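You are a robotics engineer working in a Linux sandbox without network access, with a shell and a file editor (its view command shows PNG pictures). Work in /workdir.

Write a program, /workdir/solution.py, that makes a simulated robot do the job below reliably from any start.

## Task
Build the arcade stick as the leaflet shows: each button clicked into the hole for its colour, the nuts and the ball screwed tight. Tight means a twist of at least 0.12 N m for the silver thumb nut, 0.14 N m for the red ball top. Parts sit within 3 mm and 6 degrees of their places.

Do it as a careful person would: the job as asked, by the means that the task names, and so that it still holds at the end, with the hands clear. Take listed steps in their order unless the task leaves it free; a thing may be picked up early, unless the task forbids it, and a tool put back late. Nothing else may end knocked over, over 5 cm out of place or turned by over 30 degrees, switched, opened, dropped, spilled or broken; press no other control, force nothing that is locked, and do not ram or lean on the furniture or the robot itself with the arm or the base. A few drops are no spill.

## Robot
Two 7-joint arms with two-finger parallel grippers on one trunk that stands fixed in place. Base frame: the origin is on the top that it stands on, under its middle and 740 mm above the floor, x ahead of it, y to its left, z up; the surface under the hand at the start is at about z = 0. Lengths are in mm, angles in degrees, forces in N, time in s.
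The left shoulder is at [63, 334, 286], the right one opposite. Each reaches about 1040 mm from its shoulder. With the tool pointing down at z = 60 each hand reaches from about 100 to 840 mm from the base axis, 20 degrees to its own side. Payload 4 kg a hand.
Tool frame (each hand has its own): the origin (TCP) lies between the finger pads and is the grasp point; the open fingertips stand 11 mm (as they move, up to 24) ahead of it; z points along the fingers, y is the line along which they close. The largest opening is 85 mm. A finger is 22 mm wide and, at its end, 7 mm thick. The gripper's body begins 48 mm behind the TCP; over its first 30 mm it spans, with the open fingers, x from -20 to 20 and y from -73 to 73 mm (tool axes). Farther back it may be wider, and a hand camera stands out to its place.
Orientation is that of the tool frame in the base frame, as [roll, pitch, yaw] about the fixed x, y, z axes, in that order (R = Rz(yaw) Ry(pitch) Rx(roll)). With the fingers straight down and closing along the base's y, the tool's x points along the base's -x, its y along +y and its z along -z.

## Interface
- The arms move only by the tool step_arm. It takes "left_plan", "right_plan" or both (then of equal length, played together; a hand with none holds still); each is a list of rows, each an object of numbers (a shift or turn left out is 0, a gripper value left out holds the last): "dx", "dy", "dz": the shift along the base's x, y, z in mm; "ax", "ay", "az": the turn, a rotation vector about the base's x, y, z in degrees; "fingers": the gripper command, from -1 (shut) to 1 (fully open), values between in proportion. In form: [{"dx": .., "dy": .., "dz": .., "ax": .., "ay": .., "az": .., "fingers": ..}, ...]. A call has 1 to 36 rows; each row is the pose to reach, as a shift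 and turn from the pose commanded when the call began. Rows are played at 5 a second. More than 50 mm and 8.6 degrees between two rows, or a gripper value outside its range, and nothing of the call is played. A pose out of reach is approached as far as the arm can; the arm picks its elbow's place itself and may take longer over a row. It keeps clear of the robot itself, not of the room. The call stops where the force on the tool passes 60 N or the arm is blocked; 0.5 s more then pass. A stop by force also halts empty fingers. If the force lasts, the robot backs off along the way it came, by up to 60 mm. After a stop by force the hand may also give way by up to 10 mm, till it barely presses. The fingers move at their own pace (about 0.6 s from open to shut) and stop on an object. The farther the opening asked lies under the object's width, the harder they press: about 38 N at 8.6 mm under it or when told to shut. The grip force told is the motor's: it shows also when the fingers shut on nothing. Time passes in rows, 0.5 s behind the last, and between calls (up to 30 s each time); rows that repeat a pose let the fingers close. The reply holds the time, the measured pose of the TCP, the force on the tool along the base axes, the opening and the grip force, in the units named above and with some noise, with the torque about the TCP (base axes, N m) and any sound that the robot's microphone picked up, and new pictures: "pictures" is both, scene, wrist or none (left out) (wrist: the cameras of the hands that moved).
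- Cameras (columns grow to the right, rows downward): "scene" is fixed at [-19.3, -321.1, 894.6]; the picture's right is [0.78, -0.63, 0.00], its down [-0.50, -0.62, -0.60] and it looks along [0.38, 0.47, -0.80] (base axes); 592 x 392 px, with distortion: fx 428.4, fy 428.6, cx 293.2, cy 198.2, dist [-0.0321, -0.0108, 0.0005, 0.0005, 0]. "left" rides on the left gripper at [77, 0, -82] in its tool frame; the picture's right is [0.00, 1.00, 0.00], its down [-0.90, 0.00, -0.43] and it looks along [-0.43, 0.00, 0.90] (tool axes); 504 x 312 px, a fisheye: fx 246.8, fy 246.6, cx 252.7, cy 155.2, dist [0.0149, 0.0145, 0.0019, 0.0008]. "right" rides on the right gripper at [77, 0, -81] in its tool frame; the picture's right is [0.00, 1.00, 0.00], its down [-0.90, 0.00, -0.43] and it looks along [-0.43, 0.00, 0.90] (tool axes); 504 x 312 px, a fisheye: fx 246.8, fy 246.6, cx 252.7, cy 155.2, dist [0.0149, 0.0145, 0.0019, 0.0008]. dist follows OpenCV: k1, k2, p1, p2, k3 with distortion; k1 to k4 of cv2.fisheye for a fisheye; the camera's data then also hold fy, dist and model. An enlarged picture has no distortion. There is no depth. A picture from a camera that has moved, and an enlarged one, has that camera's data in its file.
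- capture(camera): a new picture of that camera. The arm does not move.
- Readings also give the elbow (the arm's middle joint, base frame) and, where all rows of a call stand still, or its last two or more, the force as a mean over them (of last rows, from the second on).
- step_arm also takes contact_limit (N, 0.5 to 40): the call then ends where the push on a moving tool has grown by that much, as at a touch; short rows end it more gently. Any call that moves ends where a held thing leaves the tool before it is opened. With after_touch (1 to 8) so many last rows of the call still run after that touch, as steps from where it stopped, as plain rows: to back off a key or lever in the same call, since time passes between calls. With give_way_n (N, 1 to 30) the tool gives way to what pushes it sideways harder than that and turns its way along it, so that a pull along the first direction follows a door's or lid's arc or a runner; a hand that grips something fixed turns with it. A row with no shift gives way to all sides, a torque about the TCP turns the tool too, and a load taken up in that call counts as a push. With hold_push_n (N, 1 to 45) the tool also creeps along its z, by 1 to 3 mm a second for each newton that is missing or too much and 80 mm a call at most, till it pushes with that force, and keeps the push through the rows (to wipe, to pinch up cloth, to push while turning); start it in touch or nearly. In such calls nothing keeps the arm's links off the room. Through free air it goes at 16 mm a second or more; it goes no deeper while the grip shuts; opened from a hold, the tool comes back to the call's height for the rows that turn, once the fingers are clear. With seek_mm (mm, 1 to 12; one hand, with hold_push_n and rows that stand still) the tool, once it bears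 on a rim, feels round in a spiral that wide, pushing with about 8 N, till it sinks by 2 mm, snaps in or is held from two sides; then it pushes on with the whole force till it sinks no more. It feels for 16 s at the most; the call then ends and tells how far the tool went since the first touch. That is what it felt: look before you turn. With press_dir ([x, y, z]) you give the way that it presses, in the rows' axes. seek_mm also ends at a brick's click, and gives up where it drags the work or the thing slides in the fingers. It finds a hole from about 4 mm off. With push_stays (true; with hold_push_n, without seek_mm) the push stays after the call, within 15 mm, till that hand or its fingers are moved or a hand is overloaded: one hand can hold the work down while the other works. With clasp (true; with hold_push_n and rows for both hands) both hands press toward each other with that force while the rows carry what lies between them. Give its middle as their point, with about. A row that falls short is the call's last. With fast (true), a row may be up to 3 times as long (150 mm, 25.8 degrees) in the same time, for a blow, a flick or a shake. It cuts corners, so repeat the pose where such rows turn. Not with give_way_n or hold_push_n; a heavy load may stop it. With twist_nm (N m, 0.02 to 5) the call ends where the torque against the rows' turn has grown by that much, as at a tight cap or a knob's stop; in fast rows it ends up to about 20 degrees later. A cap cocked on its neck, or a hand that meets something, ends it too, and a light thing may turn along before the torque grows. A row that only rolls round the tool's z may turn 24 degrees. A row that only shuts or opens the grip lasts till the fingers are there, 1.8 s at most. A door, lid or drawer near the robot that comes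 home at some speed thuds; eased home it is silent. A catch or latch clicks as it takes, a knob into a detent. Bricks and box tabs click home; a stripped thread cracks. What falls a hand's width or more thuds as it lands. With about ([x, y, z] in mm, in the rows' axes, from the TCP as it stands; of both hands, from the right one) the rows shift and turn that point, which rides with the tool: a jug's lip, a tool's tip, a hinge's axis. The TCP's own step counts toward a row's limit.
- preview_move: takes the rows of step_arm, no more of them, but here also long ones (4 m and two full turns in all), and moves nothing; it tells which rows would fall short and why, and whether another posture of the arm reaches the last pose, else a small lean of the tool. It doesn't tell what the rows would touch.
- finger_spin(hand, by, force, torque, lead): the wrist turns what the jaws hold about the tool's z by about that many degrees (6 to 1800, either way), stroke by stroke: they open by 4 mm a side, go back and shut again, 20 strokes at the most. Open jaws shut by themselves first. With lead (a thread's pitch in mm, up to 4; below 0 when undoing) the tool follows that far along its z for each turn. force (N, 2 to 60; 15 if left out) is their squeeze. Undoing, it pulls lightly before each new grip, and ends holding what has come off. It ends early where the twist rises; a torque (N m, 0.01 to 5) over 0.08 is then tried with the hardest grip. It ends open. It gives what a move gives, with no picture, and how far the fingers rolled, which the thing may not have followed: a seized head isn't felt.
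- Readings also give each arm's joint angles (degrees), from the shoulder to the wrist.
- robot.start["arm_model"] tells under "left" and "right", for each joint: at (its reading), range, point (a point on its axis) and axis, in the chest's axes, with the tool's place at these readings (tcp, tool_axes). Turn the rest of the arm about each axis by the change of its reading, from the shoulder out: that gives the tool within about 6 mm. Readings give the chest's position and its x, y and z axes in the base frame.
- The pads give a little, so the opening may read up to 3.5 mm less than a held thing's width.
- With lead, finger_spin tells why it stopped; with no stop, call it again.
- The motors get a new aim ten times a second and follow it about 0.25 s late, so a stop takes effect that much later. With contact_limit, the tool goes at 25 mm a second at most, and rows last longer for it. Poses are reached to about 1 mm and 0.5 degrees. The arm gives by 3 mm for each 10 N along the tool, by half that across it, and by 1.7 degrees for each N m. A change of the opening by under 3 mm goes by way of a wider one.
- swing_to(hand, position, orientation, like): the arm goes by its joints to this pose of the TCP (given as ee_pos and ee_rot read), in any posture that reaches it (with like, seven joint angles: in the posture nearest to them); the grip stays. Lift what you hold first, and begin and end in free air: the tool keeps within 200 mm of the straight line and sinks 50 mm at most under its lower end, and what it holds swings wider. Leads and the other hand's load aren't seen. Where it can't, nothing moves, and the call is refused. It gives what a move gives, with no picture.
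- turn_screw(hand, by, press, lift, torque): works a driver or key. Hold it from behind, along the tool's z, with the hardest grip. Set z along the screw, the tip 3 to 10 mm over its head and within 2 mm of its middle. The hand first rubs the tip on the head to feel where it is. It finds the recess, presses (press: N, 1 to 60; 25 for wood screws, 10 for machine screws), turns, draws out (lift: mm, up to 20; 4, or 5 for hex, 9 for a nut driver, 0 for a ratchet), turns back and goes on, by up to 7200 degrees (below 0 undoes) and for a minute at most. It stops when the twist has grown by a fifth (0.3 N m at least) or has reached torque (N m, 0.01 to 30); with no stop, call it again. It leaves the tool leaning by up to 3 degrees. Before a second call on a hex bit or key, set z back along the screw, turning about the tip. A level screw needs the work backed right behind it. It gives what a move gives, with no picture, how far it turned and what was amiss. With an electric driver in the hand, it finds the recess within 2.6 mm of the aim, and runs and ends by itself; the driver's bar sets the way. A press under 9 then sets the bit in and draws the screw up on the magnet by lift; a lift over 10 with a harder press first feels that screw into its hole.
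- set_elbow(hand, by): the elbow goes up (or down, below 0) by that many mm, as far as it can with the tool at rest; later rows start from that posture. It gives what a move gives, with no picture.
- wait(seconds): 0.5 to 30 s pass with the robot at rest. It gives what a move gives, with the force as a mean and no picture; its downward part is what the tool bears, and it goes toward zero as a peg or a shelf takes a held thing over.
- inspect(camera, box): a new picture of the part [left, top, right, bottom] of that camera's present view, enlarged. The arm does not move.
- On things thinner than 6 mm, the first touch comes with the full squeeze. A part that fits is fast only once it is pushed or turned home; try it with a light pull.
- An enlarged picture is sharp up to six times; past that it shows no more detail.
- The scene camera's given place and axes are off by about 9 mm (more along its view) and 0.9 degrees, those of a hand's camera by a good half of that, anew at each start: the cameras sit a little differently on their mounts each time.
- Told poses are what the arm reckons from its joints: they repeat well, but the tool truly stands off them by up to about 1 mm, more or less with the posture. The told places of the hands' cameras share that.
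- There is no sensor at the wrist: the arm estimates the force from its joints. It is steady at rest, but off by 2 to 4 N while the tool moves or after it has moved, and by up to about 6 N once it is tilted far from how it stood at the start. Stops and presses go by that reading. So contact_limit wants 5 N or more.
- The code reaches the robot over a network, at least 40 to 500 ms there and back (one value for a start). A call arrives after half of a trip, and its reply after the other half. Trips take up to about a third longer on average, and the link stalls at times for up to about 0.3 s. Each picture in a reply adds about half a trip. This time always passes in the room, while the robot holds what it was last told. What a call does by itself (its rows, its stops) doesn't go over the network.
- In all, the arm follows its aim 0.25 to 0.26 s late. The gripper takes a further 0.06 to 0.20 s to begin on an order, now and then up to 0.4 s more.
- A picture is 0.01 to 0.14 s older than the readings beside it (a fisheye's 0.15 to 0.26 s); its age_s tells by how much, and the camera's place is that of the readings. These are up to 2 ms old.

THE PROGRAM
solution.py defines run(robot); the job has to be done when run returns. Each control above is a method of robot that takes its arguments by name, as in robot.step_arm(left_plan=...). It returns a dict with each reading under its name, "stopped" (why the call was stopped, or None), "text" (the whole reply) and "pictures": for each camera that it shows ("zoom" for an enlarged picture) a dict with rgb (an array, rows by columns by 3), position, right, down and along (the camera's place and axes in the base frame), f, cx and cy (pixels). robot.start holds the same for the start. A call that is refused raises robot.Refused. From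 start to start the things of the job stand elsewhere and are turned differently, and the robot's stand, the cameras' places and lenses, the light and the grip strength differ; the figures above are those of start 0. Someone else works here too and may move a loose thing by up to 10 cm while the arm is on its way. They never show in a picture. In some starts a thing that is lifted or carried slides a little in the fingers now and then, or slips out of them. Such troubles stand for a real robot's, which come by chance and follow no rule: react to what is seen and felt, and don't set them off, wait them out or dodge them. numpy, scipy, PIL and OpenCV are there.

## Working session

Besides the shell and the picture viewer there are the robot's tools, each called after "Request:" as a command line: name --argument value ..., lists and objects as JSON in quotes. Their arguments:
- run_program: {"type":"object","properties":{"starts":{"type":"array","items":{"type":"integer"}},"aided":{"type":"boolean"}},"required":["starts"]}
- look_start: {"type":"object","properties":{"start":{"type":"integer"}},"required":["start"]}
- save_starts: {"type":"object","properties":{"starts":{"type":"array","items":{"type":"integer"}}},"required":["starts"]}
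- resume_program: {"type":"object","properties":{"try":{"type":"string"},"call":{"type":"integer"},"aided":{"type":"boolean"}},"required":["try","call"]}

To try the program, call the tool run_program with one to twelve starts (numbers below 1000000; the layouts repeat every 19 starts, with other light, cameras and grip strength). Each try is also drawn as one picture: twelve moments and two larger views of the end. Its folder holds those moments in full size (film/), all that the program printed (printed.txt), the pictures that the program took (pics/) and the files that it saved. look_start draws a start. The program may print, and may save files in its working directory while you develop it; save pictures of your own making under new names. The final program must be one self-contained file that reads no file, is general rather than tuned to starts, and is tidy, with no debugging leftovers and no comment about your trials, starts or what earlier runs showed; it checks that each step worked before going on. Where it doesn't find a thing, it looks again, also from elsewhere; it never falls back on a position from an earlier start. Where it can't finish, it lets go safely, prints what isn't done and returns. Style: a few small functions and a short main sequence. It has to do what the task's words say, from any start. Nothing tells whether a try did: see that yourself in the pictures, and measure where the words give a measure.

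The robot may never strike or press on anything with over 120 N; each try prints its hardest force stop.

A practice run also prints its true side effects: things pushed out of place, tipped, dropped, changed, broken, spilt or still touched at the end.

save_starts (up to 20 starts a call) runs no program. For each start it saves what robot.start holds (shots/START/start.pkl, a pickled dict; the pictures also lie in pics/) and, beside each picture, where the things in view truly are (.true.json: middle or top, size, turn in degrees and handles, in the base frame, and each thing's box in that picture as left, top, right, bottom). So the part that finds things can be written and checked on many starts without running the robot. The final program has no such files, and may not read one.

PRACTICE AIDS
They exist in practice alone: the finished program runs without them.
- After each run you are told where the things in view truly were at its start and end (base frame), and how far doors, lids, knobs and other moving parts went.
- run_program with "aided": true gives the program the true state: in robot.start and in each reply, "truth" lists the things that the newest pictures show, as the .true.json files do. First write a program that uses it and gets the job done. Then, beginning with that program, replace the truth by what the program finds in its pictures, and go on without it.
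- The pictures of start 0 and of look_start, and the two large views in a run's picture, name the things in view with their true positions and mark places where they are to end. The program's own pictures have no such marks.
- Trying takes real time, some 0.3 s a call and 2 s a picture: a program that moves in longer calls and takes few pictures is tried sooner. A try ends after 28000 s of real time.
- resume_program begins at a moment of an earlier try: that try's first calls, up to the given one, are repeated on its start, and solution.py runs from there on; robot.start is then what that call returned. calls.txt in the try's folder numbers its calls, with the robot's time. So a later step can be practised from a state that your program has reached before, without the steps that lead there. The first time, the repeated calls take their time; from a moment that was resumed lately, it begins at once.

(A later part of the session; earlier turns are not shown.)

View /workdir/tmp/c.png

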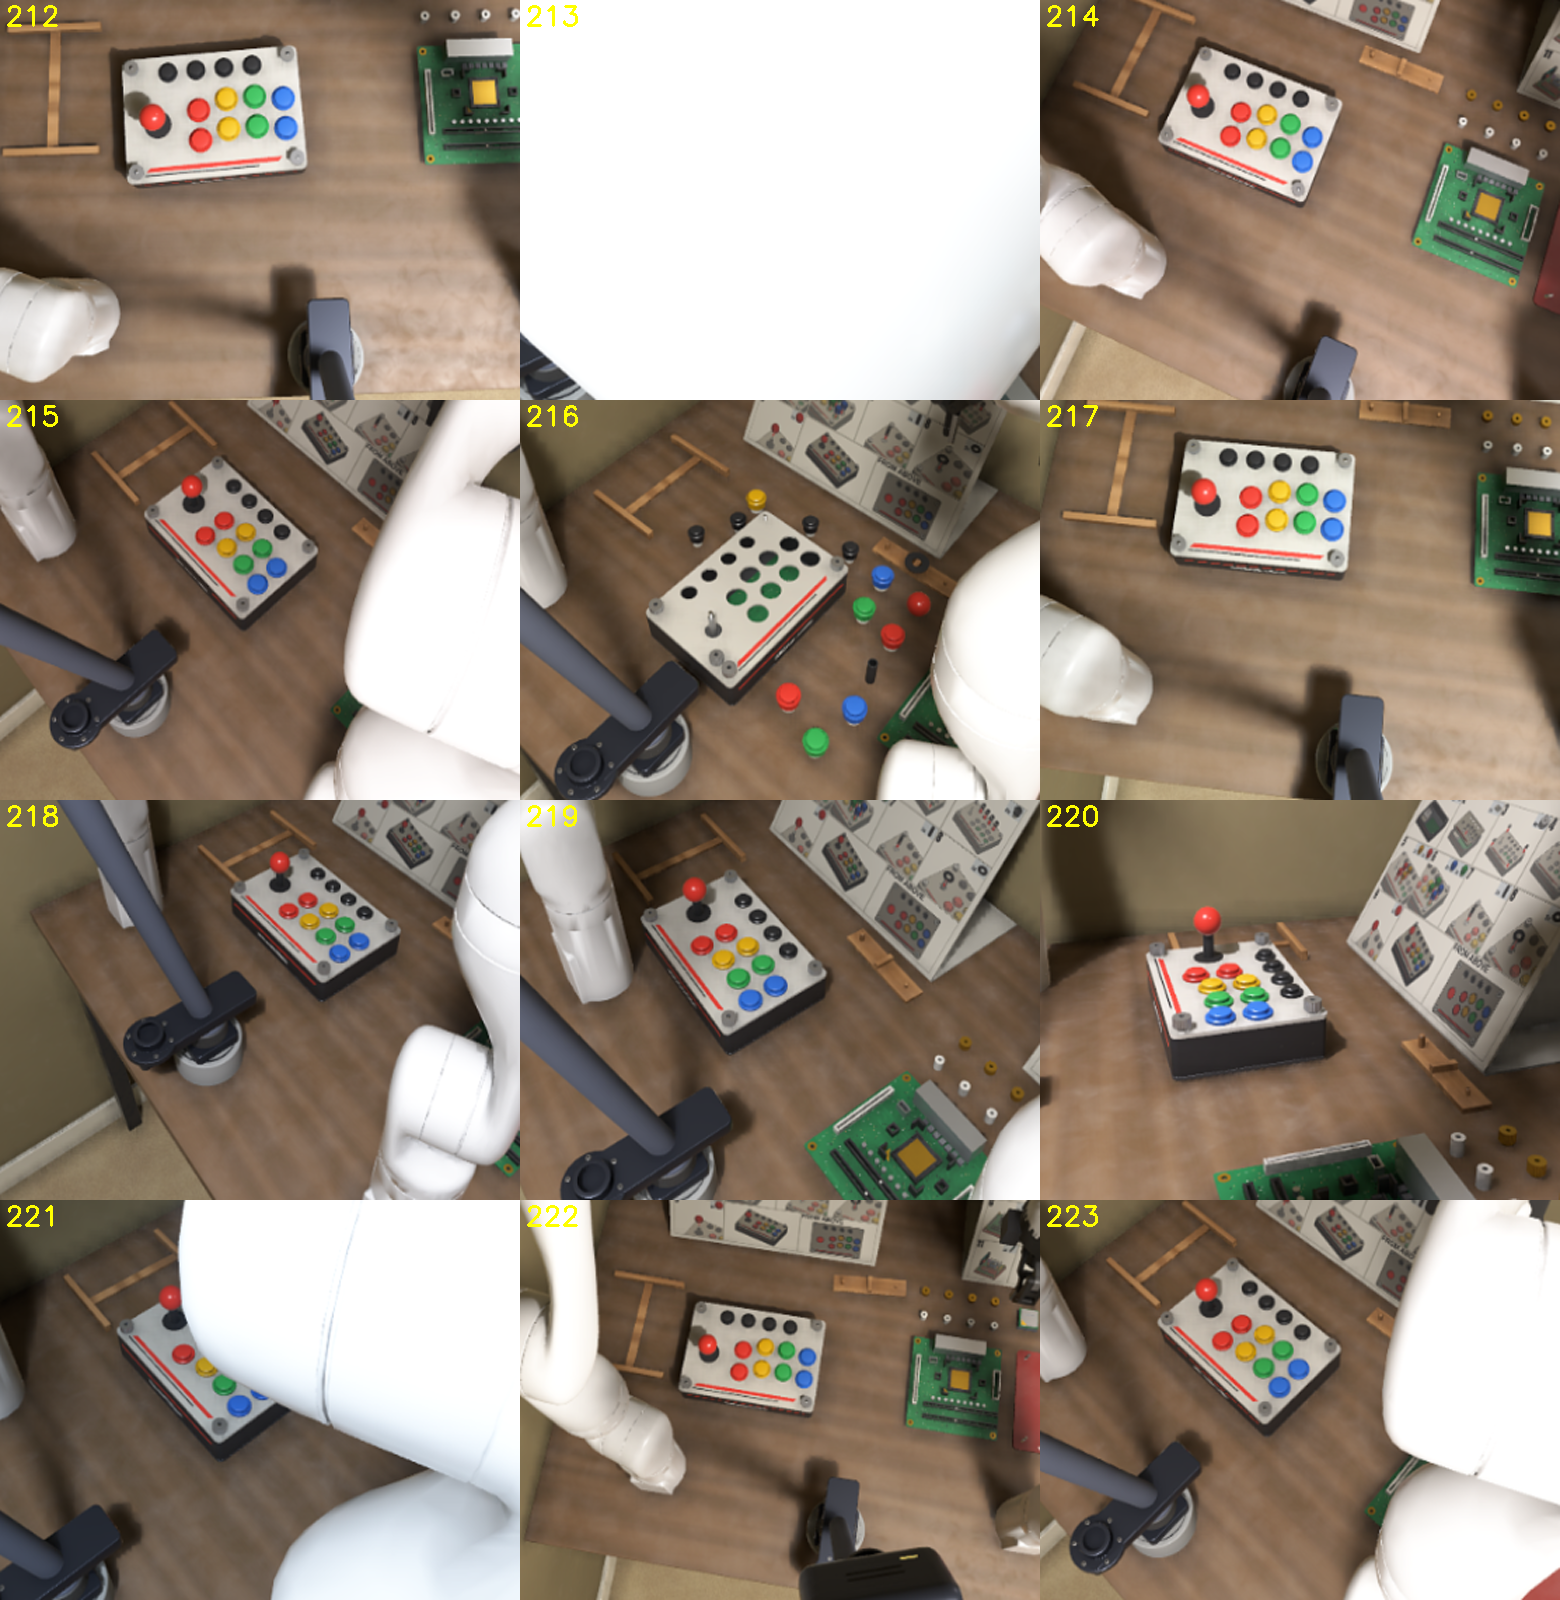

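```bash
cd /workdir && python3 - <<'E'
import glob,cv2,numpy as np
rows=[]
for s in (213,221):
    d='/workdir/runs/038_start%d'%s
    f=sorted(glob.glob(d+'/pics/*_zoom.png'),key=lambda s:int(s.split('/')[-1].split('_')[0]))
    ims=[]
    for p in f[-22:]:
        im=cv2.resize(cv2.imread(p),(200,200),interpolation=cv2.INTER_AREA)
        cv2.putText(im,p.split('/')[-1][:-9],(3,16),0,0.55,(0,255,255),2); ims.append(im)
    ims=ims[-16:]
    rows+= [np.hstack(ims[:8]),np.hstack(ims[8:])]
ends=[cv2.resize(cv2.imread('/workdir/runs/038_start%d/film.png'%s)[600:,640:],(800,500),interpolation=cv2.INTER_CUBIC) for s in (213,221)]
rows.append(np.hstack(ends))
cv2.imwrite('/workdir/tmp/d.png',np.vstack(rows))
E
```

```text
(no output)
```

View /workdir/tmp/d.png

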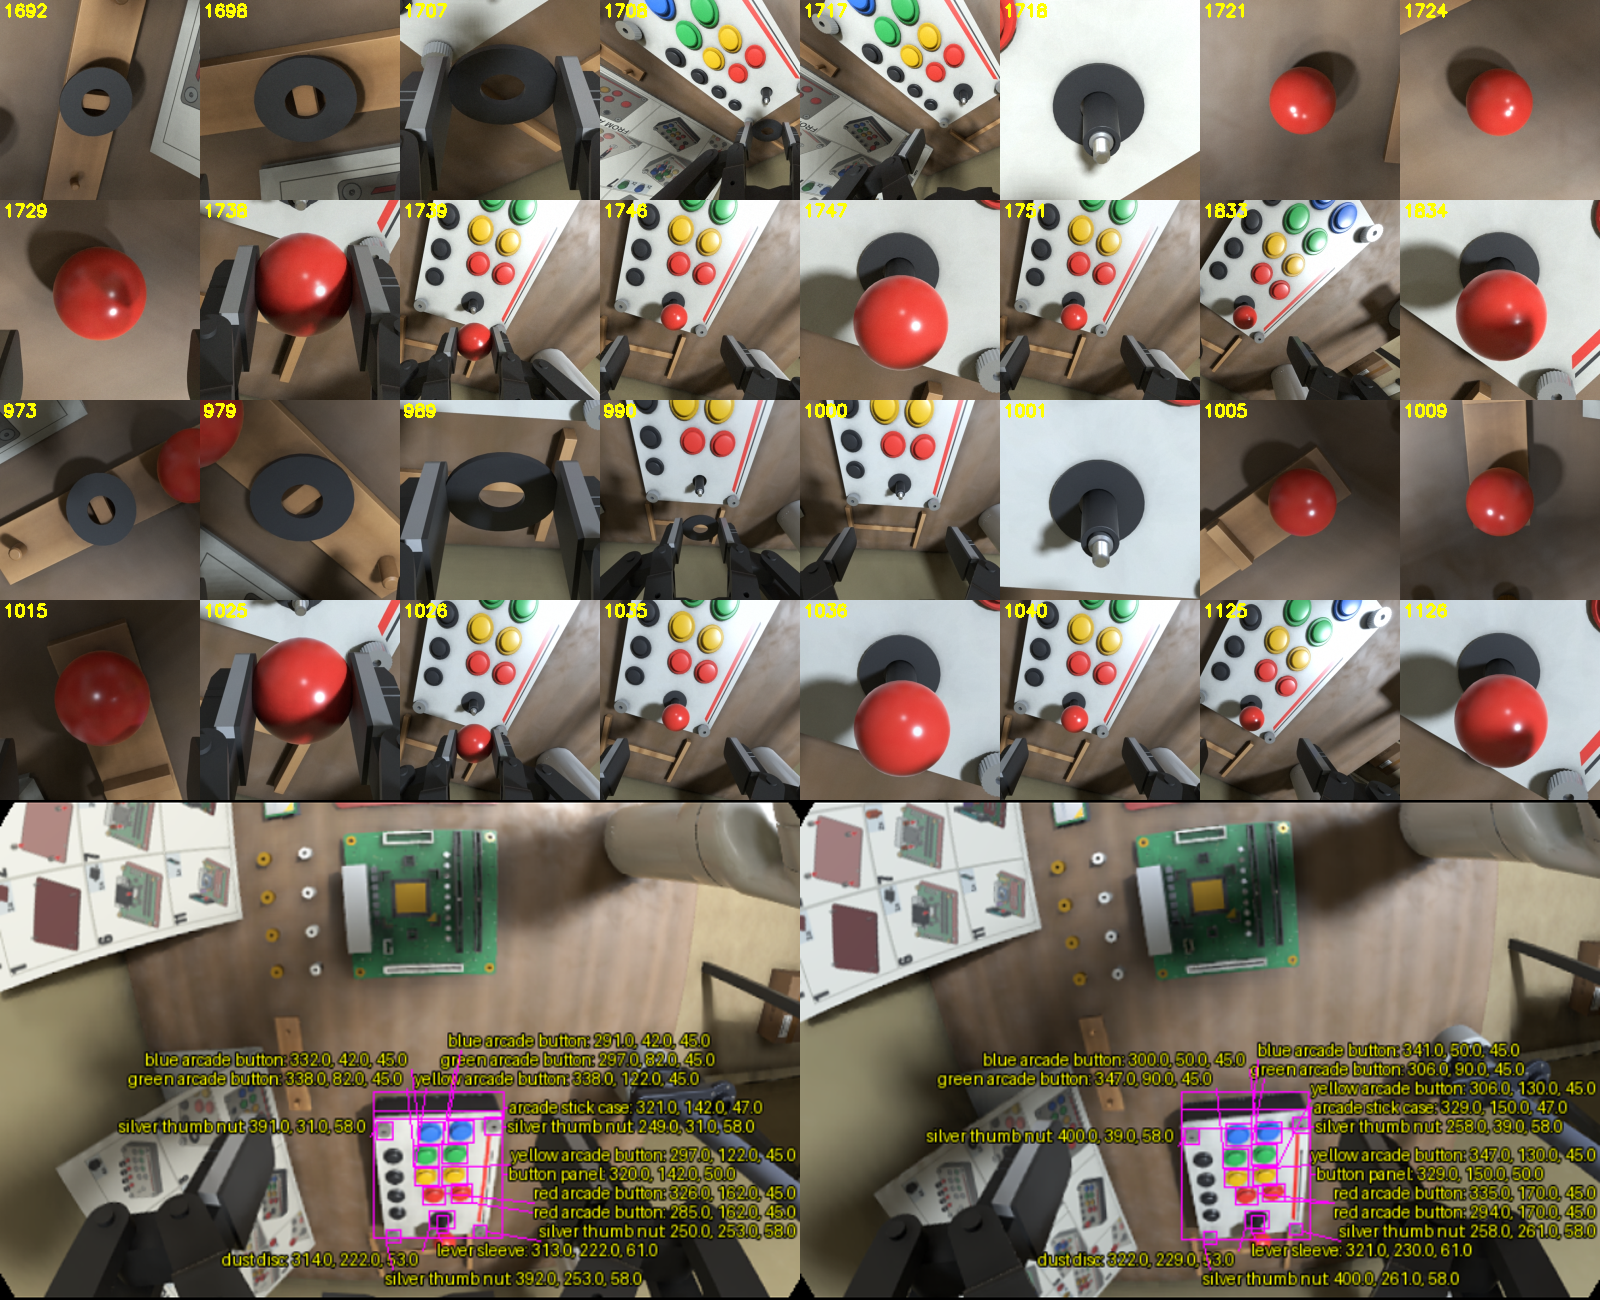

